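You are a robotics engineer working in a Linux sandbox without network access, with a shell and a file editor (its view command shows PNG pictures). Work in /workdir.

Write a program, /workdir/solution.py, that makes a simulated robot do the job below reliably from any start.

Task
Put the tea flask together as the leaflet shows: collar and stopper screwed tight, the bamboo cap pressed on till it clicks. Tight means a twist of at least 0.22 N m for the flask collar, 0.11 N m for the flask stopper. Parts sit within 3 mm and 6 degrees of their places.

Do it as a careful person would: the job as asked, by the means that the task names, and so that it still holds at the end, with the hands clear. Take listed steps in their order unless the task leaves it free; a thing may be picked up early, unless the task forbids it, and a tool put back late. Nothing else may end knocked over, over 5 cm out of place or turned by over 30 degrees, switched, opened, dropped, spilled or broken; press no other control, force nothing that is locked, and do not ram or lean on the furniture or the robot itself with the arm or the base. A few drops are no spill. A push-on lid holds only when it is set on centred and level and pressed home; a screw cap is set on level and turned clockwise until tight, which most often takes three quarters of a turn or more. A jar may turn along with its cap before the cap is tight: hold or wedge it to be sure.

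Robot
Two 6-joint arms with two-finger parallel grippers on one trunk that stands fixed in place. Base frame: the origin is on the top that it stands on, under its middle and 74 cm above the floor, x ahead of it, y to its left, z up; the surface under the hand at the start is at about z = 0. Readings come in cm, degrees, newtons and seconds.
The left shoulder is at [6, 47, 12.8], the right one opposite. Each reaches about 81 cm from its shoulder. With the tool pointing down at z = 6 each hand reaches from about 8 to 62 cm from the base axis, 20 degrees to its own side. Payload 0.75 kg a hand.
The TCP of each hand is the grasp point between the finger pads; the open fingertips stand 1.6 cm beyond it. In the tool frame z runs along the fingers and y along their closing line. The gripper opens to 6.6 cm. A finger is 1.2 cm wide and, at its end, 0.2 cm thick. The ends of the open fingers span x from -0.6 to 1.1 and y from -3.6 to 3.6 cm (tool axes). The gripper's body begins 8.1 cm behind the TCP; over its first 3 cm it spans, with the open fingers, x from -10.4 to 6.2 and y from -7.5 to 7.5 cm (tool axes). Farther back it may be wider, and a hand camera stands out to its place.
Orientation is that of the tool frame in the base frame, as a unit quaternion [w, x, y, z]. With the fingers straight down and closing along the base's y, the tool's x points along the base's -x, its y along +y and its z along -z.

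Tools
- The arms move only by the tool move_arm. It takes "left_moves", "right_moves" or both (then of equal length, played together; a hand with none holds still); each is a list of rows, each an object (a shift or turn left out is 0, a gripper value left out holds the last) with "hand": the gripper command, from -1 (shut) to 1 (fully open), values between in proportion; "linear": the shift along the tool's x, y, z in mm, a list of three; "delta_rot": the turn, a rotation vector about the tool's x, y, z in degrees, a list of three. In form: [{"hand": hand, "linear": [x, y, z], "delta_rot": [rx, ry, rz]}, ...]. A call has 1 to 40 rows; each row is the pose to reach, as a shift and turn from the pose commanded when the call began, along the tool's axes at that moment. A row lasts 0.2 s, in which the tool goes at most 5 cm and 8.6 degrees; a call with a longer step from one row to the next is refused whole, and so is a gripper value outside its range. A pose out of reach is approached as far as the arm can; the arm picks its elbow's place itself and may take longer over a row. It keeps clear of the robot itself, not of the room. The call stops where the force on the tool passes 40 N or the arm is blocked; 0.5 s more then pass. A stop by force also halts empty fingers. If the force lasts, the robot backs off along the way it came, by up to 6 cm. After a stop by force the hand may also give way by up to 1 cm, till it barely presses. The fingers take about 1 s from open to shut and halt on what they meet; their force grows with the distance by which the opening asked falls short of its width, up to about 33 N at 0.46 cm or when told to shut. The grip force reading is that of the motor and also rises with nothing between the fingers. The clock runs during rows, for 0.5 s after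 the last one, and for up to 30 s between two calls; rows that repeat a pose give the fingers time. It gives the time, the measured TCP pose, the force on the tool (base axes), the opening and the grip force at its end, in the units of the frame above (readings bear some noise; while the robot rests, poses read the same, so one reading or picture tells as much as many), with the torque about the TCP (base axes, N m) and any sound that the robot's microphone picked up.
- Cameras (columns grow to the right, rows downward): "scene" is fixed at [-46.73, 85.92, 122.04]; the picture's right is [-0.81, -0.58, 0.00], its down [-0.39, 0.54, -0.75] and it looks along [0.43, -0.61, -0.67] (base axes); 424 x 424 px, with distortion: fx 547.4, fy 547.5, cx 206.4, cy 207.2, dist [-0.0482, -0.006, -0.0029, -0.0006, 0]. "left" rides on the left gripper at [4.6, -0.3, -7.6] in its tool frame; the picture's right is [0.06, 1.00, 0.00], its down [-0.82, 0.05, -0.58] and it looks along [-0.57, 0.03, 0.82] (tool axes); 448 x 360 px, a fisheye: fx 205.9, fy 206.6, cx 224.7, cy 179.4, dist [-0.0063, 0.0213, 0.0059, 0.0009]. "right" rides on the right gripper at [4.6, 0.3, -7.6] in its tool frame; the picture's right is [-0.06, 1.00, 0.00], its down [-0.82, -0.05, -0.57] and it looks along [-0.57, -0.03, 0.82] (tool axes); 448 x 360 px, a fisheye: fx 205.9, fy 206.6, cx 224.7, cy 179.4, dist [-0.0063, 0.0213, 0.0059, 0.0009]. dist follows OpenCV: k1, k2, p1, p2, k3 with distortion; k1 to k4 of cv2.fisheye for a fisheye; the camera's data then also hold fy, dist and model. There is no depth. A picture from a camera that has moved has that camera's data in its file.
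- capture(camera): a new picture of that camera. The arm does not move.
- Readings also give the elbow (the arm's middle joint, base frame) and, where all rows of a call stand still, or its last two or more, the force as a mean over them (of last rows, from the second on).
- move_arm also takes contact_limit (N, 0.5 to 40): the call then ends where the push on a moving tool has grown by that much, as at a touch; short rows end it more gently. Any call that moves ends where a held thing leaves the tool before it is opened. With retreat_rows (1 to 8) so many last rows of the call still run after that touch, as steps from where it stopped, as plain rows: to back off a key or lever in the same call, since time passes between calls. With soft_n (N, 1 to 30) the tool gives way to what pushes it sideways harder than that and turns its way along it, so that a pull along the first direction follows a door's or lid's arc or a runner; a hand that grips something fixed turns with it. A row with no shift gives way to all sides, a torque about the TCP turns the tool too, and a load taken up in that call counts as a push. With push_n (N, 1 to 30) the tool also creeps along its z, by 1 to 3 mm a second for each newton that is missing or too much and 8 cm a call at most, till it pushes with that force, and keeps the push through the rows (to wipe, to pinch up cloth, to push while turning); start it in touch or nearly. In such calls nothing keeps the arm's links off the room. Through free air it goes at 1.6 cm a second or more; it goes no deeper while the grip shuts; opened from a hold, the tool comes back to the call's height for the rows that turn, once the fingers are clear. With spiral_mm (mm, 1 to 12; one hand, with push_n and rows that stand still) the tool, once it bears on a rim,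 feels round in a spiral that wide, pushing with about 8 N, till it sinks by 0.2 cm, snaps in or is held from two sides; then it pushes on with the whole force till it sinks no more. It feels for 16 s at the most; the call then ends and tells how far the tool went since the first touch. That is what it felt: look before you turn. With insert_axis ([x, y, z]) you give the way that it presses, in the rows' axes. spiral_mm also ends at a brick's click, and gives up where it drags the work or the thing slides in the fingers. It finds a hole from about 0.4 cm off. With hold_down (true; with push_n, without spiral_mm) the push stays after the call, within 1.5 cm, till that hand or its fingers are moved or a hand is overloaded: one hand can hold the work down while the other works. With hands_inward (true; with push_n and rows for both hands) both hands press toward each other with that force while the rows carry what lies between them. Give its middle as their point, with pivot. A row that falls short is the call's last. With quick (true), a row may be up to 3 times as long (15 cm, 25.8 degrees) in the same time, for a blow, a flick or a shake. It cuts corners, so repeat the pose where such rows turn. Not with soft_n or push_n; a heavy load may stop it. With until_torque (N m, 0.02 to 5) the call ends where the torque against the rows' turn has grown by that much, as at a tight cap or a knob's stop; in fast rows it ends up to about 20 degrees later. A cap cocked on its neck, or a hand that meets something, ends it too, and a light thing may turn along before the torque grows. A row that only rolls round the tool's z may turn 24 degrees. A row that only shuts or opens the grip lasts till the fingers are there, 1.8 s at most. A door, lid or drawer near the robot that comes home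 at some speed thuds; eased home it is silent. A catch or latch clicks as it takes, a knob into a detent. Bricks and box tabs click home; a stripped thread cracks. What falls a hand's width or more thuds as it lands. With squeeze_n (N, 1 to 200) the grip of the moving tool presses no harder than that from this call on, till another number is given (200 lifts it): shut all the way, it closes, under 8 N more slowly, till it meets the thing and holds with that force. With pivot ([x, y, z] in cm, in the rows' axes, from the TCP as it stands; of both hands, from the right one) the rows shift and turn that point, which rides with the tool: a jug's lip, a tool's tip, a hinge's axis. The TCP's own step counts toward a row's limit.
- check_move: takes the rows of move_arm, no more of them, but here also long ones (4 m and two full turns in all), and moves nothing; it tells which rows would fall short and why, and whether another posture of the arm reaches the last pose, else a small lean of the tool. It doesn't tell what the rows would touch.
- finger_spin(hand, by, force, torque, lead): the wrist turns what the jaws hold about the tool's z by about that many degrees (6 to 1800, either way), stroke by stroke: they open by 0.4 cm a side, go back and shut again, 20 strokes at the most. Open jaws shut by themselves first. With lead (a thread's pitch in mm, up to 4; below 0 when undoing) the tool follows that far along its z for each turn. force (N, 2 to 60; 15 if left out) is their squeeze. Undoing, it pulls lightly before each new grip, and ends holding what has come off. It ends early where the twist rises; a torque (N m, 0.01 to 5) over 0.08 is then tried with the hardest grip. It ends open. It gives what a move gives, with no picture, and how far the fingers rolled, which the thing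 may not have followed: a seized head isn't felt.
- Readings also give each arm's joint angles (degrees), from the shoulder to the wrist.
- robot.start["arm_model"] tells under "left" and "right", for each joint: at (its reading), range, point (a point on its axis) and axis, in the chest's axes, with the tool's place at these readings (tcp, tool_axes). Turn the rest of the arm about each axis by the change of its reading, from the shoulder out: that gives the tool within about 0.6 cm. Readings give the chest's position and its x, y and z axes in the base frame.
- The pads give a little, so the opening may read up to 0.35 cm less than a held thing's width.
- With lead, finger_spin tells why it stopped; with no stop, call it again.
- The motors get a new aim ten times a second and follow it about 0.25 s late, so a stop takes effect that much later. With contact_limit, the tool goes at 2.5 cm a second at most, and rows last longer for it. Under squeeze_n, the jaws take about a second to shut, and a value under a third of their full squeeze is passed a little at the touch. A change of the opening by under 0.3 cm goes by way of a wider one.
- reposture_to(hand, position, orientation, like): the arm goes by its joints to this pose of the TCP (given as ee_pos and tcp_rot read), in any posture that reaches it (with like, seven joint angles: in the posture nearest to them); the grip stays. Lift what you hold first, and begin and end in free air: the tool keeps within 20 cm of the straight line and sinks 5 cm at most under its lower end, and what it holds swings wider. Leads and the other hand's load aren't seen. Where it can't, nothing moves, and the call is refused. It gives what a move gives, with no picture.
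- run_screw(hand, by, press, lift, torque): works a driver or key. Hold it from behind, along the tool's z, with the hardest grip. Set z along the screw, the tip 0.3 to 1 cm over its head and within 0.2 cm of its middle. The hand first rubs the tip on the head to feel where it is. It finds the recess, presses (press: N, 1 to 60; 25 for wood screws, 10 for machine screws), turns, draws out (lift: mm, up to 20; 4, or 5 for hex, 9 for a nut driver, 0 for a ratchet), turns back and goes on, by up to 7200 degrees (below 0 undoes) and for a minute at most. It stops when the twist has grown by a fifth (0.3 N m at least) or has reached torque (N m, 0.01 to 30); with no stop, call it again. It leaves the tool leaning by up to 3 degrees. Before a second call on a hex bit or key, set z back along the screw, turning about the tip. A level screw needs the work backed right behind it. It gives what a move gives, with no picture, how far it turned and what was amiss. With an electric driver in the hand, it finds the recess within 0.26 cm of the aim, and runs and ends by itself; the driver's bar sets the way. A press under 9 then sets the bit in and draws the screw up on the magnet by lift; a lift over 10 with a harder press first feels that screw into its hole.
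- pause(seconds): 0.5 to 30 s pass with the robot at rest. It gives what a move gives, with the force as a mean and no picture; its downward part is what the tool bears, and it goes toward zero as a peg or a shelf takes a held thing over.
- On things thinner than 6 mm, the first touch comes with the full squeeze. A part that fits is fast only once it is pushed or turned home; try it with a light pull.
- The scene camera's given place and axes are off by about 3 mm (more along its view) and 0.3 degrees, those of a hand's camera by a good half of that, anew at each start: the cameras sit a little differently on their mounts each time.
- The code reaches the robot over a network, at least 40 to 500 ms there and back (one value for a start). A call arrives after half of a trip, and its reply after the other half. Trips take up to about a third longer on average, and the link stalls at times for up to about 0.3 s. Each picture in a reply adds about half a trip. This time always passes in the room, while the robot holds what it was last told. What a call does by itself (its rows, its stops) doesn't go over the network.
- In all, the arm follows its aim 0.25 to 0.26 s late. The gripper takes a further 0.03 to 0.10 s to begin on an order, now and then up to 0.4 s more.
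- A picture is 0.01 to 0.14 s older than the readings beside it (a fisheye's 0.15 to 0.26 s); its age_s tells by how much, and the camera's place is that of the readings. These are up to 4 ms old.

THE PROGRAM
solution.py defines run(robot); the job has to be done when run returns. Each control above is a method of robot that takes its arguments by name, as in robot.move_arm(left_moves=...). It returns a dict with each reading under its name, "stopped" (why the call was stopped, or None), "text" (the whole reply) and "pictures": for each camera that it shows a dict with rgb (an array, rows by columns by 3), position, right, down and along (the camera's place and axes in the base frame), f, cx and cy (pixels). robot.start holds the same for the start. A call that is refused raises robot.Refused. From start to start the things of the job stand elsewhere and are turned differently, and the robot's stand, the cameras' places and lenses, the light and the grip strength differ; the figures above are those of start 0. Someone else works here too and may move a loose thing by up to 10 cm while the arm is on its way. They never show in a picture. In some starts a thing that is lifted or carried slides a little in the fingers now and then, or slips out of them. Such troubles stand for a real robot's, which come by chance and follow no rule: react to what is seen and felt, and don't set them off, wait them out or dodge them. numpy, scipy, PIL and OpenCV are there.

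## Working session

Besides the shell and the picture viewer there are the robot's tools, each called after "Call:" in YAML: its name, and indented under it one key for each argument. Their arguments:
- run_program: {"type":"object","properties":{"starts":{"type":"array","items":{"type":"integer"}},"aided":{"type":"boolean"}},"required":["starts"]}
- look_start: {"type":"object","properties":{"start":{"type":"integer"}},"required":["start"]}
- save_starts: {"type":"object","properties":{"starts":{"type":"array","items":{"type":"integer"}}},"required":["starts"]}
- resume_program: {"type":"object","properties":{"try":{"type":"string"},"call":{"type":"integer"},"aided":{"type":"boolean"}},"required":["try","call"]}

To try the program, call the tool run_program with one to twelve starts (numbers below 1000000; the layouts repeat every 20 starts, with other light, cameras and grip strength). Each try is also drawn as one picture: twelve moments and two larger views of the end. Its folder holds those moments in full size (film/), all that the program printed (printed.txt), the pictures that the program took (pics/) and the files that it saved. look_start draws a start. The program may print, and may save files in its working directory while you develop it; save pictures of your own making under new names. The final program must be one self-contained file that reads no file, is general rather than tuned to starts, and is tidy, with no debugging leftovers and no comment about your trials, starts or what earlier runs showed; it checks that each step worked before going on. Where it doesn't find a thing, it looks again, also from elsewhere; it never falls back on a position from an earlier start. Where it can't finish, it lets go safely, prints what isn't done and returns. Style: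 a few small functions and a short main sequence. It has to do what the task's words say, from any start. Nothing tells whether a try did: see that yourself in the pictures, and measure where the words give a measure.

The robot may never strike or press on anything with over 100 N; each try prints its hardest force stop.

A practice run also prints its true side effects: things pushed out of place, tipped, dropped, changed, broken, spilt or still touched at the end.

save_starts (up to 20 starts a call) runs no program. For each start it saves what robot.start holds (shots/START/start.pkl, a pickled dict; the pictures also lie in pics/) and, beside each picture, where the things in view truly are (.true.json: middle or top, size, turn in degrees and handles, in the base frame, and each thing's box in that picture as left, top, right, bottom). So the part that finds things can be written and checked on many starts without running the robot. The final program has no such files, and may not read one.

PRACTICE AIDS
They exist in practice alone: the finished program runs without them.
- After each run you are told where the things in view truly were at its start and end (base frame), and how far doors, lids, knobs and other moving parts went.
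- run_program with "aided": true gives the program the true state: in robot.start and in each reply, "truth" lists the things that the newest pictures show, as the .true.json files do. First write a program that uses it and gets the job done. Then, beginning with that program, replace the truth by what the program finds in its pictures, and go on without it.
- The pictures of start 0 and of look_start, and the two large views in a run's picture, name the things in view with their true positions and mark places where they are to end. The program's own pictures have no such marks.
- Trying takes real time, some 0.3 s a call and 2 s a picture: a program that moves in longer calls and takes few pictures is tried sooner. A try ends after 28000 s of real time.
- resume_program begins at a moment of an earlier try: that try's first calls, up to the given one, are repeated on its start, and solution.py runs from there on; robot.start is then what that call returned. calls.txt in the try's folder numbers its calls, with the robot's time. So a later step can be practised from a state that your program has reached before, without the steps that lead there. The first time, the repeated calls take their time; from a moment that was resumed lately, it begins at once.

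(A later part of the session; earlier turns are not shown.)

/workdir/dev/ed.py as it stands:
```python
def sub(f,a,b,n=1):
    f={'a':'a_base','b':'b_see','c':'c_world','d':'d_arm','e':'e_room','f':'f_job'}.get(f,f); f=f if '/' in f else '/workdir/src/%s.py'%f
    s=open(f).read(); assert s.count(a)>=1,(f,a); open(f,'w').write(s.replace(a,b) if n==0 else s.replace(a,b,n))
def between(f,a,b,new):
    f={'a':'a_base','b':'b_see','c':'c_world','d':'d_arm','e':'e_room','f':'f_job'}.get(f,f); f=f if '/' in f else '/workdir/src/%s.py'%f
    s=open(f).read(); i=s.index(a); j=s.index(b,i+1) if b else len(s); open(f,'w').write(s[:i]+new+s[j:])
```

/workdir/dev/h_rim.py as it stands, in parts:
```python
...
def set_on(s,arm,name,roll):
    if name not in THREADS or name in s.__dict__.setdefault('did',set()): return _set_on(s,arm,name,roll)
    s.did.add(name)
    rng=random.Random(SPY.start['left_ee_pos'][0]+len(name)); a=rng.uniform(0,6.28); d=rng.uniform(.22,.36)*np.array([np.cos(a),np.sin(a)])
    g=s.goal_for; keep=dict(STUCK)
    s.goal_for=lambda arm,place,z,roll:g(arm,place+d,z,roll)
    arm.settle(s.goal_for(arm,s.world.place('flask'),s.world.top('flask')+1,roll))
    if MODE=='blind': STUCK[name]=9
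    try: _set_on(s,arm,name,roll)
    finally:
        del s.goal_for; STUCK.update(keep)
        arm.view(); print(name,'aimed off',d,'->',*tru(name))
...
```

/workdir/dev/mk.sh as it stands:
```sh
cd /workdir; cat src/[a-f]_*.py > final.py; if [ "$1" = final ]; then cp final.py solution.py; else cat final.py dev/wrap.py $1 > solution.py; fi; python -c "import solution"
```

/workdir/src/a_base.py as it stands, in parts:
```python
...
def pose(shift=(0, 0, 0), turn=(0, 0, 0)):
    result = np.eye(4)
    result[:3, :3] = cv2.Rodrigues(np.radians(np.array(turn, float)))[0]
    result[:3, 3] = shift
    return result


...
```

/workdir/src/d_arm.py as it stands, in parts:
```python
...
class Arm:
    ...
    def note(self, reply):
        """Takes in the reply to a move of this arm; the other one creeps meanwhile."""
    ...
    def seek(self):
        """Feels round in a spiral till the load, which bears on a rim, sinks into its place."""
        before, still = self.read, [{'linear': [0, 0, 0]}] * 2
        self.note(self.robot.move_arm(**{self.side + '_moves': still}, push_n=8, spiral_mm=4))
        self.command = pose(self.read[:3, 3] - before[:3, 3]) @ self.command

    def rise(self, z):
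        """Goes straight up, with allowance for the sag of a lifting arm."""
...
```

Call:
run_program:
  starts: [2,3,4,5,6,9,12,13]
  aided: true

```text
start 2: the program ran to its end; ended at 640 s after 387 calls; force stops 0; side effects: none; picture: runs/037_start2/film.png
truly, at the start (base frame, cm): glass flask middle [23.8, 8.4, 6.0], turned 57.0 degrees; grip sleeve middle [7.0, 15.4, 2.8], turned 31.0 degrees; leaf basket middle [35.6, -3.9, 2.7], turned -149.0 degrees; flask collar middle [40.0, 22.9, 1.5], turned -157.0 degrees; flask stopper middle [23.1, -17.1, 1.2], turned -137.0 degrees; bamboo flask cap middle [26.2, -4.1, 1.7], turned 166.0 degrees; tea flask leaflet middle [56.0, -6.2, 13.3], turned -94.0 degrees; dark wedge middle [31.2, 46.0, 1.9], turned -100.0 degrees
truly, at the end (base frame, cm): glass flask middle [18.0, 3.0, 6.0], turned 48.0 degrees; grip sleeve middle [18.1, 3.0, 3.8], turned 46.0 degrees; leaf basket middle [18.0, 3.0, 9.5], turned -133.0 degrees; flask collar middle [18.0, 3.0, 12.2], turned 152.0 degrees; flask stopper middle [18.0, 3.0, 13.9], turned 59.0 degrees; bamboo flask cap middle [26.2, -4.1, 1.7], turned 166.0 degrees; press block middle [23.0, 52.0, 3.1], turned -96.0 degrees; long mould wall middle [40.0, 50.5, 3.6], turned -93.0 degrees
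collar aimed off [-0.09 -0.26] -> off [ 0.  -0.1] z 12.9 tilt 0
  screwed collar 737
stopper aimed off [-0.13 -0.32] -> off [ 0.  -0.1] z 14.4 tilt 1
  screwed stopper 547
real 563

start 3: the program ran to its end; ended at 751 s after 453 calls; force stops 0; side effects: none; picture: runs/037_start3/film.png
truly, at the start (base frame, cm): glass flask middle [28.4, -5.4, 6.0], turned 42.0 degrees; grip sleeve middle [36.8, 26.7, 2.8], turned -46.0 degrees; leaf basket middle [29.2, -26.5, 2.7], turned -71.0 degrees; flask collar middle [20.6, 11.2, 1.5], turned -91.0 degrees; flask stopper middle [38.0, -3.6, 1.2], turned 161.0 degrees; bamboo flask cap middle [24.0, 20.7, 1.7], turned -14.0 degrees; tea flask leaflet middle [52.1, -6.8, 13.3], turned -89.0 degrees
truly, at the end (base frame, cm): glass flask middle [26.2, 0.0, 6.0], turned 42.0 degrees; grip sleeve middle [26.2, 0.0, 3.8], turned -79.0 degrees; leaf basket middle [26.2, 0.0, 9.5], turned -48.0 degrees; flask collar middle [26.2, 0.0, 12.2], turned -82.0 degrees; flask stopper middle [26.2, 0.0, 13.9], turned 3.0 degrees; bamboo flask cap middle [24.0, 20.7, 1.7], turned -14.0 degrees; dark wedge middle [31.2, 46.0, 1.9], turned -100.0 degrees; press block middle [23.0, 52.0, 3.1], turned -96.0 degrees; short mould wall middle [32.0, 55.0, 1.8], turned -10.0 degrees; long mould wall middle [40.0, 50.5, 3.6], turned -93.0 degrees
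Mounting the collar: the collar was moved
collar aimed off [ 0.3  -0.13] -> off [0. 0.] z 12.8 tilt 0
  screwed collar 743
  seek off [0.5 0.1] z 14.9 tilt 2 sank 0.63 in 9s drag [0. 0. 0.]
stopper aimed off [ 0.25 -0.06] -> off [ 0.  -0.1] z 14.4 tilt 0
Mounting the stopper: stopped in row 2 (right hand): it sank and bears again, or is held from two sides; the commanded pose is now the measured one
  screwed stopper 543
real 636

start 4: the program ran to its end; ended at 915 s after 512 calls; force stops 0; side effects: none; picture: runs/037_start4/film.png
truly, at the start (base frame, cm): glass flask middle [16.7, 16.6, 6.0], turned -119.0 degrees; grip sleeve middle [22.7, 6.8, 2.8], turned -92.0 degrees; leaf basket middle [31.6, -6.9, 2.7], turned 133.0 degrees; flask collar middle [41.5, 26.2, 1.5], turned 175.0 degrees; flask stopper middle [31.6, 4.9, 1.2], turned -98.0 degrees; bamboo flask cap middle [21.0, -8.9, 1.7], turned -104.0 degrees; long mould wall middle [40.0, 50.5, 3.6], turned -93.0 degrees; dark wedge middle [31.2, 46.0, 1.9], turned -100.0 degrees; short mould wall middle [32.0, 55.0, 1.8], turned -10.0 degrees; press block middle [23.0, 52.0, 3.1], turned -96.0 degrees; iron mould bed middle [31.0, 71.0, 1.9], turned -90.0 degrees; brick mould leaflet middle [59.4, 71.0, 13.3], turned -90.0 degrees; steel lock bar middle [42.5, 73.0, 0.5], turned -2.0 degrees
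truly, at the end (base frame, cm): glass flask middle [17.1, -2.0, 6.0], turned -132.0 degrees; grip sleeve middle [17.2, -2.1, 3.8], turned 161.0 degrees; leaf basket middle [17.1, -2.1, 9.5], turned 153.0 degrees; flask collar middle [17.1, -2.0, 12.2], turned 110.0 degrees; flask stopper middle [17.1, -2.0, 13.9], turned 147.0 degrees; bamboo flask cap middle [21.0, -8.9, 1.7], turned -104.0 degrees; dark wedge middle [31.2, 46.0, 1.9], turned -100.0 degrees; press block middle [23.0, 52.0, 3.1], turned -96.0 degrees; short mould wall middle [32.0, 55.0, 1.8], turned -10.0 degrees; long mould wall middle [40.0, 50.5, 3.6], turned -93.0 degrees
Mounting the sleeve: the sleeve was moved
Mounting the collar: the collar left the fingers
  seek off [ 0.3 -0.1] z 13.6 tilt 0 sank 0.53 in 9s drag [0. 0. 0.]
collar aimed off [0.24 0.09] -> off [ 0.4 -0.2] z 13.4 tilt 4
Mounting the collar: stopped in row 2 (left hand): it sank and bears again, or is held from two sides; the commanded pose is now the measured one
  screwed collar 763
stopper aimed off [-0.29  0.12] -> off [0. 0.] z 14.3 tilt 0
  screwed stopper 550
real 776

start 5: the program ran to its end; ended at 595 s after 370 calls; force stops 0; side effects: none; picture: runs/037_start5/film.png
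truly, at the start (base frame, cm): glass flask middle [11.3, -10.9, 6.0], turned 118.0 degrees; grip sleeve middle [4.0, 13.5, 2.8], turned 136.0 degrees; leaf basket middle [16.6, 22.5, 2.7], turned 48.0 degrees; flask collar middle [22.1, 16.1, 1.5], turned -125.0 degrees; flask stopper middle [31.4, 17.9, 1.2], turned 148.0 degrees; bamboo flask cap middle [14.3, 9.8, 1.7], turned 173.0 degrees; tea flask leaflet middle [42.5, -3.1, 13.3], turned -126.0 degrees
truly, at the end (base frame, cm): glass flask middle [18.0, -3.0, 6.0], turned 110.0 degrees; grip sleeve middle [18.0, -3.0, 3.8], turned 154.0 degrees; leaf basket middle [18.1, -3.0, 9.5], turned 34.0 degrees; flask collar middle [18.0, -3.0, 12.2], turned -115.0 degrees; flask stopper middle [18.0, -3.0, 13.9], turned -55.0 degrees; bamboo flask cap middle [14.3, 9.8, 1.7], turned 173.0 degrees; tea flask leaflet middle [42.5, -3.1, 13.3], turned -126.0 degrees
collar aimed off [0.19 0.12] -> off [0.  0.1] z 12.9 tilt 0
  screwed collar 737
  seek off [-0.1 -0.3] z 14.8 tilt 3 sank 0.52 in 17s drag [-0.3  0.1  0. ]
stopper aimed off [-0.17 -0.23] -> off [-0.2  0. ] z 14.4 tilt 1
  screwed stopper 546
real 571

start 6: the program ran to its end; ended at 931 s after 494 calls; force stops 0; side effects: none; picture: runs/037_start6/film.png
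truly, at the start (base frame, cm): glass flask middle [22.8, -16.7, 6.0], turned 66.0 degrees; grip sleeve middle [14.0, 15.1, 2.8], turned 157.0 degrees; leaf basket middle [19.3, -3.0, 2.7], turned -27.0 degrees; flask collar middle [31.6, 15.4, 1.5], turned -92.0 degrees; flask stopper middle [34.3, -6.9, 1.2], turned -105.0 degrees; bamboo flask cap middle [26.7, 5.6, 1.7], turned -131.0 degrees; long mould wall middle [35.0, 55.5, 3.6], turned -93.0 degrees; dark wedge middle [26.2, 51.0, 1.9], turned -100.0 degrees; short mould wall middle [27.0, 60.0, 1.8], turned -10.0 degrees; press block middle [18.0, 57.0, 3.1], turned -96.0 degrees; iron mould bed middle [26.0, 76.0, 1.9], turned -90.0 degrees; brick mould leaflet middle [54.4, 76.0, 13.3], turned -90.0 degrees; steel lock bar middle [37.5, 78.0, 0.5], turned -2.0 degrees
truly, at the end (base frame, cm): glass flask middle [17.7, 1.0, 6.0], turned 97.0 degrees; grip sleeve middle [17.7, 1.0, 3.8], turned 76.0 degrees; leaf basket middle [17.7, 1.0, 9.5], turned 50.0 degrees; flask collar middle [17.7, 1.0, 12.2], turned -117.0 degrees; flask stopper middle [17.7, 1.0, 13.9], turned 134.0 degrees; bamboo flask cap middle [26.7, 5.6, 1.7], turned -131.0 degrees; press block middle [18.0, 57.0, 3.1], turned -96.0 degrees; long mould wall middle [35.0, 55.5, 3.6], turned -93.0 degrees
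Mounting the collar: the collar is not where it was
  seek off [-0.1 -0.1] z 13.6 tilt 1 sank 0.88 in 12s drag [ 0.2 -0.1  0. ]
collar aimed off [-0.23  0.2 ] -> off [0. 0.] z 12.9 tilt 1
Mounting the collar: stopped in row 2 (left hand): it sank and bears again, or is held from two sides; the commanded pose is now the measured one
  screwed collar 743
stopper aimed off [-0.16 -0.2 ] -> off [0. 0.] z 14.4 tilt 0
  screwed stopper 540
real 786

start 9: the program ran to its end; ended at 657 s after 417 calls; force stops 0; side effects: none; picture: runs/037_start9/film.png
truly, at the start (base frame, cm): glass flask middle [7.8, -14.6, 6.0], turned 47.0 degrees; grip sleeve middle [20.5, -9.6, 2.8], turned -49.0 degrees; leaf basket middle [34.1, -6.6, 2.7], turned 1.0 degrees; flask collar middle [18.1, 12.4, 1.5], turned 82.0 degrees; flask stopper middle [19.6, 1.5, 1.2], turned 58.0 degrees; bamboo flask cap middle [32.8, 13.5, 1.7], turned -1.0 degrees; long mould wall middle [40.0, 50.5, 3.6], turned -93.0 degrees; dark wedge middle [31.2, 46.0, 1.9], turned -100.0 degrees; short mould wall middle [32.0, 55.0, 1.8], turned -10.0 degrees; press block middle [23.0, 52.0, 3.1], turned -96.0 degrees; brick mould leaflet middle [59.4, 71.0, 13.3], turned -90.0 degrees; iron mould bed middle [31.0, 71.0, 1.9], turned -90.0 degrees; steel lock bar middle [42.5, 73.0, 0.5], turned -2.0 degrees; tea flask leaflet middle [56.8, 10.1, 13.3], turned -84.0 degrees
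truly, at the end (base frame, cm): glass flask middle [28.3, 0.7, 6.0], turned 26.0 degrees; grip sleeve middle [28.4, 0.7, 3.8], turned -106.0 degrees; leaf basket middle [28.3, 0.6, 9.5], turned 73.0 degrees; flask collar middle [28.3, 0.7, 12.2], turned 77.0 degrees; flask stopper middle [28.3, 0.7, 13.9], turned -70.0 degrees; bamboo flask cap middle [32.8, 13.5, 1.7], turned -1.0 degrees; dark wedge middle [31.2, 46.0, 1.9], turned -100.0 degrees; press block middle [23.0, 52.0, 3.1], turned -96.0 degrees; short mould wall middle [32.0, 55.0, 1.8], turned -10.0 degrees; long mould wall middle [40.0, 50.5, 3.6], turned -93.0 degrees
  seek off [ 0.  -0.5] z 13.2 tilt 12 sank 0.56 in 16s drag [0. 0. 0.]
collar aimed off [ 0.14 -0.32] -> off [-0.1  0. ] z 12.9 tilt 1
Mounting the collar: stopped in row 2 (left hand): it sank and bears again, or is held from two sides; the commanded pose is now the measured one
  screwed collar 737
stopper aimed off [-0.13  0.25] -> off [0. 0.] z 14.4 tilt 0
  screwed stopper 546
real 586

start 12: the program ran to its end; ended at 548 s after 355 calls; force stops 0; side effects: none; picture: runs/037_start12/film.png
truly, at the start (base frame, cm): glass flask middle [30.8, -14.8, 6.0], turned -168.0 degrees; grip sleeve middle [24.3, 4.0, 2.8], turned 117.0 degrees; leaf basket middle [35.4, -28.4, 2.7], turned -174.0 degrees; flask collar middle [30.2, 15.0, 1.5], turned -117.0 degrees; flask stopper middle [38.8, -0.4, 1.2], turned -149.0 degrees; bamboo flask cap middle [18.6, -8.5, 1.7], turned 73.0 degrees; tea flask leaflet middle [55.8, -7.5, 13.3], turned -81.0 degrees
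truly, at the end (base frame, cm): glass flask middle [16.3, 1.4, 6.0], turned -145.0 degrees; grip sleeve middle [16.3, 1.3, 3.8], turned -15.0 degrees; leaf basket middle [16.4, 1.4, 9.5], turned -131.0 degrees; flask collar middle [16.3, 1.4, 12.2], turned -151.0 degrees; flask stopper middle [16.3, 1.4, 13.9], turned 56.0 degrees; bamboo flask cap middle [18.6, -8.5, 1.7], turned 73.0 degrees
collar aimed off [0.14 0.19] -> off [0.1 0.1] z 12.9 tilt 1
  screwed collar 740
  seek off [-0.1  0.5] z 14.9 tilt 1 sank 0.50 in 17s drag [ 0.  -0.1  0.1]
stopper aimed off [-0.13  0.18] -> off [ 0.1 -0.2] z 14.4 tilt 1
  screwed stopper 547
real 517

start 13: the program ran to its end; ended at 681 s after 464 calls; force stops 0; side effects: none; picture: runs/037_start13/film.png
truly, at the start (base frame, cm): glass flask middle [17.3, 15.8, 6.0], turned 47.0 degrees; grip sleeve middle [18.9, -7.8, 2.8], turned -17.0 degrees; leaf basket middle [22.0, 1.9, 2.7], turned -163.0 degrees; flask collar middle [29.7, 2.5, 1.5], turned -83.0 degrees; flask stopper middle [32.3, -17.4, 1.2], turned 65.0 degrees; bamboo flask cap middle [28.1, 12.2, 1.7], turned 107.0 degrees; dark wedge middle [26.2, 51.0, 1.9], turned -100.0 degrees; long mould wall middle [35.0, 55.5, 3.6], turned -93.0 degrees; tea flask leaflet middle [51.8, -5.1, 13.3], turned -89.0 degrees; press block middle [18.0, 57.0, 3.1], turned -96.0 degrees; short mould wall middle [27.0, 60.0, 1.8], turned -10.0 degrees
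truly, at the end (base frame, cm): glass flask middle [17.4, 2.3, 6.0], turned 38.0 degrees; grip sleeve middle [17.4, 2.3, 3.8], turned 61.0 degrees; leaf basket middle [17.3, 2.3, 9.5], turned 67.0 degrees; flask collar middle [17.4, 2.3, 12.2], turned -50.0 degrees; flask stopper middle [17.4, 2.3, 13.9], turned -85.0 degrees; bamboo flask cap middle [28.1, 12.2, 1.7], turned 107.0 degrees; dark wedge middle [26.2, 51.0, 1.9], turned -100.0 degrees; press block middle [18.0, 57.0, 3.1], turned -96.0 degrees
  seek off [-0.1  0.2] z 13.5 tilt 1 sank 0.55 in 5s drag [-0.1  0.   0. ]
collar aimed off [-0.09  0.25] -> off [0.  0.1] z 13.0 tilt 5
Mounting the collar: stopped in row 2 (left hand): it sank and bears again, or is held from two sides; the commanded pose is now the measured one
  screwed collar 740
stopper aimed off [ 0.09 -0.29] -> off [0. 0.] z 14.3 tilt 0
  screwed stopper 546
real 604
```

```bash
cd /workdir/dev && python - <<'EOF'
from ed import *
sub('d',"""        before, still = self.read, [{'linear': [0, 0, 0]}] * 2
        self.note(self.robot.move_arm(**{self.side + '_moves': still}, push_n=8, spiral_mm=4))
        self.command = pose(self.read[:3, 3] - before[:3, 3]) @ self.command
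""","""        before, still = self.read, [{'linear': [0, 0, 0]}] * 2
        reply = self.robot.move_arm(**{self.side + '_moves': still}, push_n=8, spiral_mm=4)
        self.note(dict(reply, stopped=None))  # the search also stops when it has found the place
        self.command = self.read if reply['stopped'] else pose((self.read - before)[:3, 3]) @ self.command
""")
EOF
sed -i 's/uniform(.22,.36)/uniform(.33,.48)/' h_rim.py h_blind.py; cd .. && sh dev/mk.sh dev/h_blind.py
```

```text
(no output)
```

Call:
run_program:
  starts: [14,15,16,17,18,19]
  aided: true

```text
start 14: the program ran to its end; ended at 1307 s after 876 calls; force stops 0; side effects: none; picture: runs/038_start14/film.png
truly, at the start (base frame, cm): glass flask middle [17.0, -6.0, 6.0], turned 112.0 degrees; grip sleeve middle [28.9, 7.4, 2.8], turned 154.0 degrees; leaf basket middle [35.6, -3.5, 2.7], turned -88.0 degrees; flask collar middle [24.7, 30.9, 1.5], turned 108.0 degrees; flask stopper middle [30.6, -21.1, 1.2], turned 35.0 degrees; bamboo flask cap middle [14.2, 7.4, 1.7], turned 166.0 degrees; tea flask leaflet middle [54.8, 1.5, 13.3], turned -84.0 degrees
truly, at the end (base frame, cm): glass flask middle [24.9, -1.3, 6.0], turned 117.0 degrees; grip sleeve middle [24.9, -1.2, 3.8], turned -129.0 degrees; leaf basket middle [24.9, -1.3, 9.5], turned -67.0 degrees; flask collar middle [24.9, -1.3, 12.2], turned 76.0 degrees; flask stopper middle [24.7, -1.1, 14.8], turned 49.0 degrees; bamboo flask cap middle [14.2, 7.4, 1.7], turned 166.0 degrees; dark wedge middle [31.2, 51.0, 1.9], turned -100.0 degrees; press block middle [23.0, 57.0, 3.1], turned -96.0 degrees; long mould wall middle [40.0, 55.5, 3.6], turned -93.0 degrees
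collar aimed off [-0.07 -0.39] -> off [0. 0.] z 12.8 tilt 0
  screwed collar 737
stopper aimed off [0.22 0.39] -> off [0. 0.] z 14.5 tilt 38
  screwed stopper 0
Mounting the stopper: the stopper does not catch its thread
  screwed stopper 937
Mounting the stopper: the fingers do not find the stopper on the flask
  screwed stopper 937
Mounting the stopper: the fingers do not find the stopper on the flask
  screwed stopper 937
Mounting the stopper: the fingers do not find the stopper on the flask
  screwed stopper 937
Mounting the stopper: the fingers do not find the stopper on the flask
  screwed stopper 937
Mounting the stopper: the fingers do not find the stopper on the flask
  screwed stopper 937
Mounting the stopper: the fingers do not find the stopper on the flask
Not done: stopper
real 1186

start 15: the program ran to its end; ended at 548 s after 362 calls; force stops 0; side effects: none; picture: runs/038_start15/film.png
truly, at the start (base frame, cm): glass flask middle [26.4, 2.1, 6.0], turned 98.0 degrees; grip sleeve middle [15.2, -10.0, 2.8], turned -58.0 degrees; leaf basket middle [24.0, -8.9, 2.7], turned 80.0 degrees; flask collar middle [21.2, 31.6, 1.5], turned -87.0 degrees; flask stopper middle [18.8, 14.0, 1.2], turned 100.0 degrees; bamboo flask cap middle [13.8, 2.1, 1.7], turned -22.0 degrees; tea flask leaflet middle [51.1, 0.4, 13.3], turned -87.0 degrees; dark wedge middle [26.2, 51.0, 1.9], turned -100.0 degrees
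truly, at the end (base frame, cm): glass flask middle [26.0, 0.6, 6.0], turned 96.0 degrees; grip sleeve middle [25.9, 0.5, 3.8], turned -51.0 degrees; leaf basket middle [25.9, 0.5, 9.5], turned -156.0 degrees; flask collar middle [26.0, 0.6, 12.2], turned -115.0 degrees; flask stopper middle [26.0, 0.6, 13.9], turned -77.0 degrees; bamboo flask cap middle [13.8, 2.1, 1.7], turned -22.0 degrees; dark wedge middle [26.2, 51.0, 1.9], turned -100.0 degrees; press block middle [18.0, 57.0, 3.1], turned -96.0 degrees; long mould wall middle [35.0, 55.5, 3.6], turned -93.0 degrees; short mould wall middle [27.0, 60.0, 1.8], turned -10.0 degrees
collar aimed off [-0.04  0.41] -> off [0. 0.] z 12.8 tilt 0
  screwed collar 737
stopper aimed off [0.14 0.44] -> off [0.  0.1] z 14.4 tilt 1
  screwed stopper 549
real 509

start 16: the program ran to its end; ended at 830 s after 615 calls; force stops 0; side effects: none; picture: runs/038_start16/film.png
truly, at the start (base frame, cm): glass flask middle [35.7, 3.4, 6.0], turned -175.0 degrees; grip sleeve middle [26.5, -11.9, 2.8], turned 128.0 degrees; leaf basket middle [36.9, -4.4, 2.7], turned 67.0 degrees; flask collar middle [17.0, 15.7, 1.5], turned -167.0 degrees; flask stopper middle [14.5, -7.3, 1.2], turned -168.0 degrees; bamboo flask cap middle [32.6, -24.9, 1.7], turned 27.0 degrees; tea flask leaflet middle [57.9, -8.0, 13.3], turned -91.0 degrees; dark wedge middle [31.2, 36.0, 1.9], turned -100.0 degrees; long mould wall middle [40.0, 40.5, 3.6], turned -93.0 degrees; press block middle [23.0, 42.0, 3.1], turned -96.0 degrees; short mould wall middle [32.0, 45.0, 1.8], turned -10.0 degrees
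truly, at the end (base frame, cm): glass flask middle [26.9, 0.2, 6.0], turned 172.0 degrees; grip sleeve middle [27.0, 0.1, 3.8], turned 134.0 degrees; leaf basket middle [26.9, 0.2, 9.5], turned 89.0 degrees; flask collar middle [26.9, 0.2, 12.2], turned -161.0 degrees; flask stopper middle [26.9, 0.2, 13.9], turned -163.0 degrees; bamboo flask cap middle [32.6, -24.9, 1.7], turned 27.0 degrees; press block middle [23.0, 42.0, 3.1], turned -96.0 degrees; dark wedge middle [31.2, 36.0, 1.9], turned -100.0 degrees; short mould wall middle [32.0, 45.0, 1.8], turned -10.0 degrees; long mould wall middle [40.0, 40.5, 3.6], turned -93.0 degrees
collar aimed off [0.07 0.42] -> off [0.1 0.3] z 13.2 tilt 13
  screwed collar 746
Mounting the stopper: the stopper is not where it was
stopper aimed off [0.32 0.25] -> off [ 0.  -0.1] z 14.5 tilt 25
  screwed stopper 0
Mounting the stopper: the stopper does not catch its thread
  screwed stopper 543
real 792

start 17: the program ran to its end; ended at 596 s after 381 calls; force stops 0; side effects: none; picture: runs/038_start17/film.png
truly, at the start (base frame, cm): glass flask middle [37.3, -12.5, 6.0], turned -122.0 degrees; grip sleeve middle [23.0, 1.2, 2.8], turned -143.0 degrees; leaf basket middle [38.9, 0.4, 2.7], turned 162.0 degrees; flask collar middle [30.8, 16.0, 1.5], turned 134.0 degrees; flask stopper middle [25.7, -13.2, 1.2], turned -179.0 degrees; bamboo flask cap middle [20.2, -19.6, 1.7], turned 97.0 degrees; tea flask leaflet middle [57.1, 2.3, 13.3], turned -91.0 degrees
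truly, at the end (base frame, cm): glass flask middle [18.3, -1.8, 6.0], turned -97.0 degrees; grip sleeve middle [18.3, -1.8, 3.8], turned 63.0 degrees; leaf basket middle [18.4, -1.9, 9.5], turned 140.0 degrees; flask collar middle [18.3, -1.8, 12.2], turned 94.0 degrees; flask stopper middle [18.3, -1.8, 13.9], turned 13.0 degrees; bamboo flask cap middle [20.2, -19.6, 1.7], turned 97.0 degrees
collar aimed off [-0.3  -0.15] -> off [0. 0.] z 12.8 tilt 0
  screwed collar 737
stopper aimed off [-0.03 -0.44] -> off [0. 0.] z 14.4 tilt 0
  screwed stopper 546
real 517

start 18: the program ran to its end; ended at 873 s after 637 calls; force stops 0; side effects: none; picture: runs/038_start18/film.png
truly, at the start (base frame, cm): glass flask middle [30.6, -10.5, 6.0], turned -88.0 degrees; grip sleeve middle [12.3, 16.8, 2.8], turned 176.0 degrees; leaf basket middle [23.6, 10.4, 2.7], turned 47.0 degrees; flask collar middle [21.0, -3.4, 1.5], turned 82.0 degrees; flask stopper middle [16.2, -15.2, 1.2], turned -126.0 degrees; bamboo flask cap middle [21.6, 29.5, 1.7], turned 93.0 degrees; tea flask leaflet middle [50.8, -4.8, 13.3], turned -79.0 degrees; dark wedge middle [26.2, 41.0, 1.9], turned -100.0 degrees
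truly, at the end (base frame, cm): glass flask middle [29.1, 0.1, 6.0], turned -80.0 degrees; grip sleeve middle [29.2, 0.1, 3.8], turned 175.0 degrees; leaf basket middle [29.2, 0.2, 9.5], turned 62.0 degrees; flask collar middle [29.1, 0.1, 12.2], turned 134.0 degrees; flask stopper middle [29.1, 0.1, 13.9], turned -141.0 degrees; bamboo flask cap middle [21.6, 29.5, 1.7], turned 93.0 degrees; press block middle [18.0, 47.0, 3.1], turned -96.0 degrees; long mould wall middle [35.0, 45.5, 3.6], turned -93.0 degrees
collar aimed off [ 0.03 -0.43] -> off [ 0.1 -0.4] z 13.2 tilt 13
  screwed collar 740
Mounting the stopper: the stopper is not where it was
stopper aimed off [0.24 0.37] -> off [0. 0.] z 14.5 tilt 38
  screwed stopper 0
Mounting the stopper: the stopper does not catch its thread
  screwed stopper 543
real 861

start 19: the program ran to its end; ended at 619 s after 367 calls; force stops 0; side effects: none; picture: runs/038_start19/film.png
truly, at the start (base frame, cm): glass flask middle [36.2, -0.5, 6.0], turned 79.0 degrees; grip sleeve middle [34.4, 16.1, 2.8], turned -72.0 degrees; leaf basket middle [10.9, 11.5, 2.7], turned 167.0 degrees; flask collar middle [33.8, 27.2, 1.5], turned -125.0 degrees; flask stopper middle [13.0, -21.1, 1.2], turned -116.0 degrees; bamboo flask cap middle [25.5, -11.9, 1.7], turned 167.0 degrees; tea flask leaflet middle [54.7, -1.6, 13.3], turned -87.0 degrees; dark wedge middle [31.1, 46.0, 1.9], turned -100.0 degrees
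truly, at the end (base frame, cm): glass flask middle [25.4, -0.5, 6.0], turned 89.0 degrees; grip sleeve middle [25.4, -0.5, 3.8], turned -94.0 degrees; leaf basket middle [25.3, -0.5, 9.5], turned 178.0 degrees; flask collar middle [25.4, -0.5, 12.2], turned -168.0 degrees; flask stopper middle [25.4, -0.5, 13.9], turned 57.0 degrees; bamboo flask cap middle [25.5, -11.9, 1.7], turned 167.0 degrees; press block middle [23.0, 52.0, 3.1], turned -96.0 degrees; long mould wall middle [40.0, 50.5, 3.6], turned -93.0 degrees
collar aimed off [0.21 0.26] -> off [0. 0.] z 12.8 tilt 0
  screwed collar 737
stopper aimed off [-0.3  -0.19] -> off [ 0.  -0.1] z 14.4 tilt 1
  screwed stopper 546
real 567
```

```bash
cd /workdir && awk '/SET_ON \[.stopper/{f=1} f' runs/038_start14/trace.txt | grep -vE "learn|spin" | cut -c1-170 | head -90
```

```text
286 SET_ON ['stopper'] 5 calls t=429
290   settle r 2 [22.81 -1.2  16.4 ] miss [-0.07  0.01  0.09  0.   -0.    0.06] lag [ 0.07 -0.06  1.57]
291   grip r 3.41 [23.07 -1.3  16.33]
313   settle r 2 [22.81 -1.2  16.16] miss [ 0.02  0.02 -0.41 -0.66  0.08  0.16] lag [-0.02  0.01  0.86]
314   grip r 1.83 [22.82 -1.15 17.03]
317   settle r 1 [22.81 -1.2  15.96] miss [ 0.04  0.06 -0.29 -0.26  0.01  0.04] lag [-0.02  0.01  0.86]
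318   grip r 2.79 [22.72 -1.19 16.32]
355   settle r 1 [22.81 -1.2  15.8 ] miss [ 0.11 -0.05 -0.12 -0.31 -0.14 -0.03] lag [-0.02  0.01  0.86]
356   grip r 3.61 [22.94 -1.25 15.89]
406   settle r 1 [22.81 -1.2  15.8 ] miss [ 0.03  0.05 -0.33 -0.2  -0.1  -0.01] lag [-0.02  0.01  0.86]
407   grip r 3.47 [22.9  -1.24 15.91]
453 TROUBLE in screw the stopper does not catch its thread
454   route [[22.9, -1.6, 18.9], [25.4, -6.8, 18.9], [28.0, -12.0, 18.9]]
458   settle r 3 [ 28.01 -12.1    4.27] miss [-0.04 -0.13 -0.1   0.21 -0.06  0.08] lag [0.12 0.09 0.2 ]
461   lower r 3 [ 28.01 -12.1    0.77] miss [ 0.01 -0.   -2.04 -0.31  0.02 -0.52] F [-2.4, -3.4, 10.5]
462 SET_DOWN [] 8 calls t=610
468 LET_GO [] 15 calls t=626
482   see l [54, 65, 65] sle[ 0.08 -0.25  0.19]t0.3/0 z1.19 col[ 0.15 -0.26 -0.03]t0.1/0 z10.72 cap[ 0.11 -0.15 -0.  ]
482   see l [51, 63, 64, 59] sle[ 0.08 -0.25  0.19]t0.3/0 z1.19 col[ 0.15 -0.27 -0.02]t0.1/0 z10.73 sto[-0.1  -0.44 -0.5 ] cap[ 0.12 -0.16 -0.  ]
482   see l [40, 34, 65, 37] sle[ 0.09 -0.3   0.18]t0.3/0 z1.18 col[ 0.15 -0.31 -0.02]t0.2/0 z10.73 sto[-0.12 -0.48 -0.5 ] cap[ 0.12 -0.19 -0.  ]
482   see r [11, 53, 62, 49, 65] fla[ 0.21 -0.21  0.  ] sle[ 0.14 -0.18  0.19]t0.4/0 z1.19 col[ 0.21 -0.2  -0.01]t0.2/0 z10.74 sto[-0.04 -0.29 -0.5 ] cap[ 0.16 -0.11 -0.0
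482   see r [47, 62, 51] sle[ 0.17 -0.16  0.18]t0.4/0 z1.18 col[ 0.24 -0.18 -0.02]t0.3/0 z10.73 sto[ 0.02 -0.23 -0.5 ]
482   see r [15, 37, 27, 40] fla[ 0.26 -0.16 -0.  ] sle[ 0.19 -0.13  0.17]t0.4/0 z1.18 col[ 0.26 -0.15 -0.02]t0.3/0 z10.73 sto[ 0.06 -0.16 -0.5 ]
482 SURVEY ['stopper'] 14 calls t=649
482 station stopper [22.96 -1.26] 1.9
484   see r [12, 35, 12, 50] fla[ 0.26 -0.16 -0.01] sle[ 0.2  -0.13  0.18]t0.4/0 z1.18 col[ 0.26 -0.14 -0.02]t0.3/0 z10.73 sto[ 0.1  -0.04 -0.5 ]
489   settle r 4 [ 27.7  -12.44   4.75] miss [ 0.03  0.05  0.13  0.22  0.12 -0.13] lag [ 0.02 -0.04  0.11]
490   see r [37] sto[ 0.11  0.14 -0.5 ]
491   settle r 1 [ 27.71 -12.26   4.75] miss [ 0.06  0.06  0.06  0.2   0.15 -0.11] lag [ 0.02 -0.04  0.11]
492   see r [33] sto[ 0.1  0.1 -0.5]
495   lower r 3 [ 27.7 -12.3   3. ] miss [-0.07 -0.02 -0.06 -0.13 -0.06  0.24] F [1.7, 1.9, 5.0]
496   grip r 3.62 [ 27.8  -12.23   2.97]
496 PICK ['stopper'] 14 calls t=679
496   route [[27.8, -12.2, 11.0], [22.7, -13.8, 11.0], [25.4, -9.2, 11.0]]
500   inhand ['stopper'] 0.73 [-0.4  -0.39 -0.54]
500   see r [9, 51, 62, 36, 26] fla[ 0.24 -0.2  -0.  ] sle[ 0.17 -0.17  0.19]t0.4/0 z1.19 col[ 0.23 -0.19 -0.01]t0.2/0 z10.74 cap[ 0.21 -0.07 -0.01] sto[-0.44 -0.49 -0.82
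503   settle l 1 [22.04  5.64  8.8 ] miss [ 0.11 -0.36  0.55 -0.79 -0.49 -0.1 ] lag [0. 0. 0.]
504   side ['sleeve'] 0.84 [ 0.7  -0.   -0.45]
506   settle l 2 [22.93  4.15  8.35] miss [ 0.01 -0.04 -0.   -0.52 -0.33  0.18] lag [ 0.17 -0.26  0.58]
507   side ['sleeve'] 0.89 [ 0.75 -0.23 -0.3 ]
511   grip l 4.8 [23.79 -1.6   8.47]
511 HOLD [] 11 calls t=704
512   see r [27, 22, 23] sle[-0.21 -0.14  0.19]t0.4/0 z1.19 col[-0.15 -0.25 -0.01]t0.3/0 z10.74 sto[-0.62 -0.48 -0.62]t2.5/74 z15.48
515   settle r 3 [23.44 -0.98 17.89] miss [-0.03 -0.03  0.18  0.14  0.03  0.14] lag [-0.06  0.01  1.54]
516   see r [24, 23, 22] sle[-0.24 -0.12  0.19]t0.4/0 z1.19 col[-0.28 -0.13 -0.01]t0.3/0 z10.74 sto[-0.67 -0.34 -0.61]t2.4/75 z14.59
516 BRING ['stopper'] 20 calls t=713
522   lower r 6 [23.46 -1.07 14.73] miss [ 0.05  0.02 -1.32 -1.05  0.17 -0.12] F [1.2, 4.0, 15.6]
523 SET_ON ['stopper'] 7 calls t=720
526   settle r 2 [22.93 -1.24 16.4 ] miss [ 0.03  0.14 -0.16  0.04  0.22  0.29] lag [ 0.05 -0.11  1.29]
527   grip r 3.67 [23.01 -1.4  16.54]
551   settle r 4 [22.93 -1.24 16.16] miss [-0.02  0.02  0.09  0.04 -0.06 -0.15] lag [0.01 0.07 0.68]
552   grip r 3.2 [23.04 -1.31 16.06]
586   settle r 1 [22.93 -1.24 16.  ] miss [-0.04 -0.05 -0.25 -0.21 -0.04 -0.14] lag [0.01 0.07 0.68]
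587   grip r 3.56 [23.07 -1.26 15.97]
635   settle r 1 [22.93 -1.24 16.  ] miss [-0.01 -0.   -0.19 -0.11  0.   -0.14] lag [0.01 0.07 0.68]
636   grip r 2.57 [22.95 -1.12 16.1 ]
639   settle r 1 [22.93 -1.24 15.8 ] miss [ 0.04 -0.05 -0.14 -0.12 -0.24  0.1 ] lag [0.01 0.07 0.68]
640   grip r 2.3 [22.9  -1.18 15.72]
641 TROUBLE in screw the fingers do not find the stopper on the flask
647 LET_GO [] 6 calls t=860
661   see l [52, 42, 39, 65] sle[ 0.21 -0.06  0.19]t0.4/0 z1.19 col[ 0.28 -0.17 -0.  ]t0.3/0 z10.75 sto[ 0.47 -0.29 -0.35]t0.2/89 z13.25 cap[ 0.2  -0.06 -0.  ]
661   see l [51, 49, 35, 59] sle[ 0.19 -0.03  0.19]t0.4/0 z1.19 col[ 0.26 -0.15  0.  ]t0.3/0 z10.75 sto[ 0.42 -0.23 -0.32]t0.4/89 z13.28 cap[ 0.18 -0.03 -0.  ]
661   see l [43, 31, 37] sle[ 0.18 -0.04  0.19]t0.4/0 z1.19 col[ 0.25 -0.16  0.  ]t0.3/0 z10.75 cap[ 0.17 -0.05 -0.  ]
661   see r [12, 53, 48, 32, 65] fla[ 0.17 -0.18  0.  ] sle[ 0.1  -0.05  0.19]t0.4/0 z1.19 col[ 0.17 -0.16  0.01]t0.3/0 z10.76 sto[ 0.32 -0.2  -0.28]t0.4/89 z13.32 cap[ 0
661   see r [51, 47, 42] sle[ 0.09 -0.06  0.2 ]t0.4/0 z1.20 col[ 0.16 -0.18  0.01]t0.3/0 z10.76 sto[ 0.31 -0.22 -0.28]t0.4/89 z13.32
661   see r [14, 38, 28] fla[ 0.15 -0.18  0.  ] sle[ 0.09 -0.05  0.2 ]t0.4/0 z1.20 col[ 0.15 -0.17  0.01]t0.3/0 z10.76
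661 SURVEY ['stopper'] 14 calls t=888
661 station stopper [23.25 -1.28] 1.9
663   see r [53, 46, 41, 34] sle[ 0.06 -0.04  0.21]t0.5/0 z1.21 col[ 0.13 -0.16  0.02]t0.3/0 z10.77 sto[ 0.27 -0.2  -0.26]t0.2/89 z13.34 cap[ 0.1  -0.06 -0.01]
666   settle l 1 [22.29  5.67  8.8 ] miss [ 0.15 -0.29  0.54 -0.93 -0.44 -0.23] lag [0. 0. 0.]
667   side ['sleeve'] 0.89 [ 0.75 -0.08 -0.45]
669   settle l 2 [23.24  4.11  8.35] miss [-0.07 -0.01 -0.02  0.27  0.11  0.08] lag [ 0.18 -0.24  0.57]
670   side ['sleeve'] 0.93 [ 0.75 -0.23 -0.3 ]
674   grip l 4.79 [23.99 -1.67  8.38]
674 HOLD [] 11 calls t=916
675   see r [35, 43, 41] sle[ 0.04 -0.13  0.21]t0.5/0 z1.21 col[ 0.1  -0.14  0.02]t0.4/0 z10.77 sto[ 0.25 -0.3  -0.26]t0.2/89 z13.34
680   settle r 3 [23.5  -1.26 16.  ] miss [-0.03 -0.06 -0.06 -0.02  0.14  0.34] lag [-0.05  0.01  1.64]
681   grip r 2.28 [23.41 -1.18 16.02]
684   settle r 1 [23.5  -1.26 15.8 ] miss [ 0.01 -0.05 -0.17 -0.22  0.04 -0.08] lag [-0.05  0.01  1.64]
685   grip r 2.28 [23.38 -1.17 15.85]
686 TROUBLE in screw the fingers do not find the stopper on the flask
692 LET_GO [] 6 calls t=948
706   see l [51, 39, 34, 65] sle[ 0.14 -0.08  0.2 ]t0.5/0 z1.20 col[ 0.1  -0.1   0.01]t0.4/0 z10.76 sto[ 0.25 -0.26 -0.26]t0.3/86 z13.34 cap[ 0.1  -0.04 -0.  ]
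706   see l [52, 49, 33, 58] sle[ 0.17 -0.07  0.2 ]t0.5/0 z1.20 col[ 0.13 -0.09  0.01]t0.3/0 z10.76 sto[ 0.28 -0.25 -0.27]t0.3/86 z13.33 cap[ 0.12 -0.02 -0.  ]
706   see l [46, 32, 13, 37] sle[ 0.17 -0.08  0.2 ]t0.5/0 z1.20 col[ 0.13 -0.1   0.02]t0.4/0 z10.77 sto[ 0.28 -0.25 -0.27]t0.3/86 z13.33 cap[ 0.12 -0.04 -0.  ]
706   see r [12, 55, 40, 34, 65] fla[ 0.1 -0.1  0. ] sle[ 0.14 -0.07  0.21]t0.5/0 z1.21 col[ 0.1  -0.08  0.02]t0.3/0 z10.77 sto[ 0.24 -0.24 -0.26]t0.2/86 z13.34 cap[ 0.1 
706   see r [50, 48, 40, 29] sle[ 0.15 -0.06  0.21]t0.5/0 z1.21 col[ 0.11 -0.07  0.02]t0.3/0 z10.77 sto[ 0.26 -0.23 -0.26]t0.2/86 z13.34 cap[ 0.11 -0.02 -0.  ]
706   see r [14, 41, 28] fla[ 0.09 -0.1   0.  ] sle[ 0.13 -0.06  0.21]t0.5/0 z1.21 col[ 0.09 -0.08  0.02]t0.4/0 z10.77
706 SURVEY ['stopper'] 14 calls t=975
706 station stopper [23.59 -1.3 ] 1.9
```

```bash
cd /workdir && sh dev/mk.sh dev/h_rim.py
```

```text
(no output)
```

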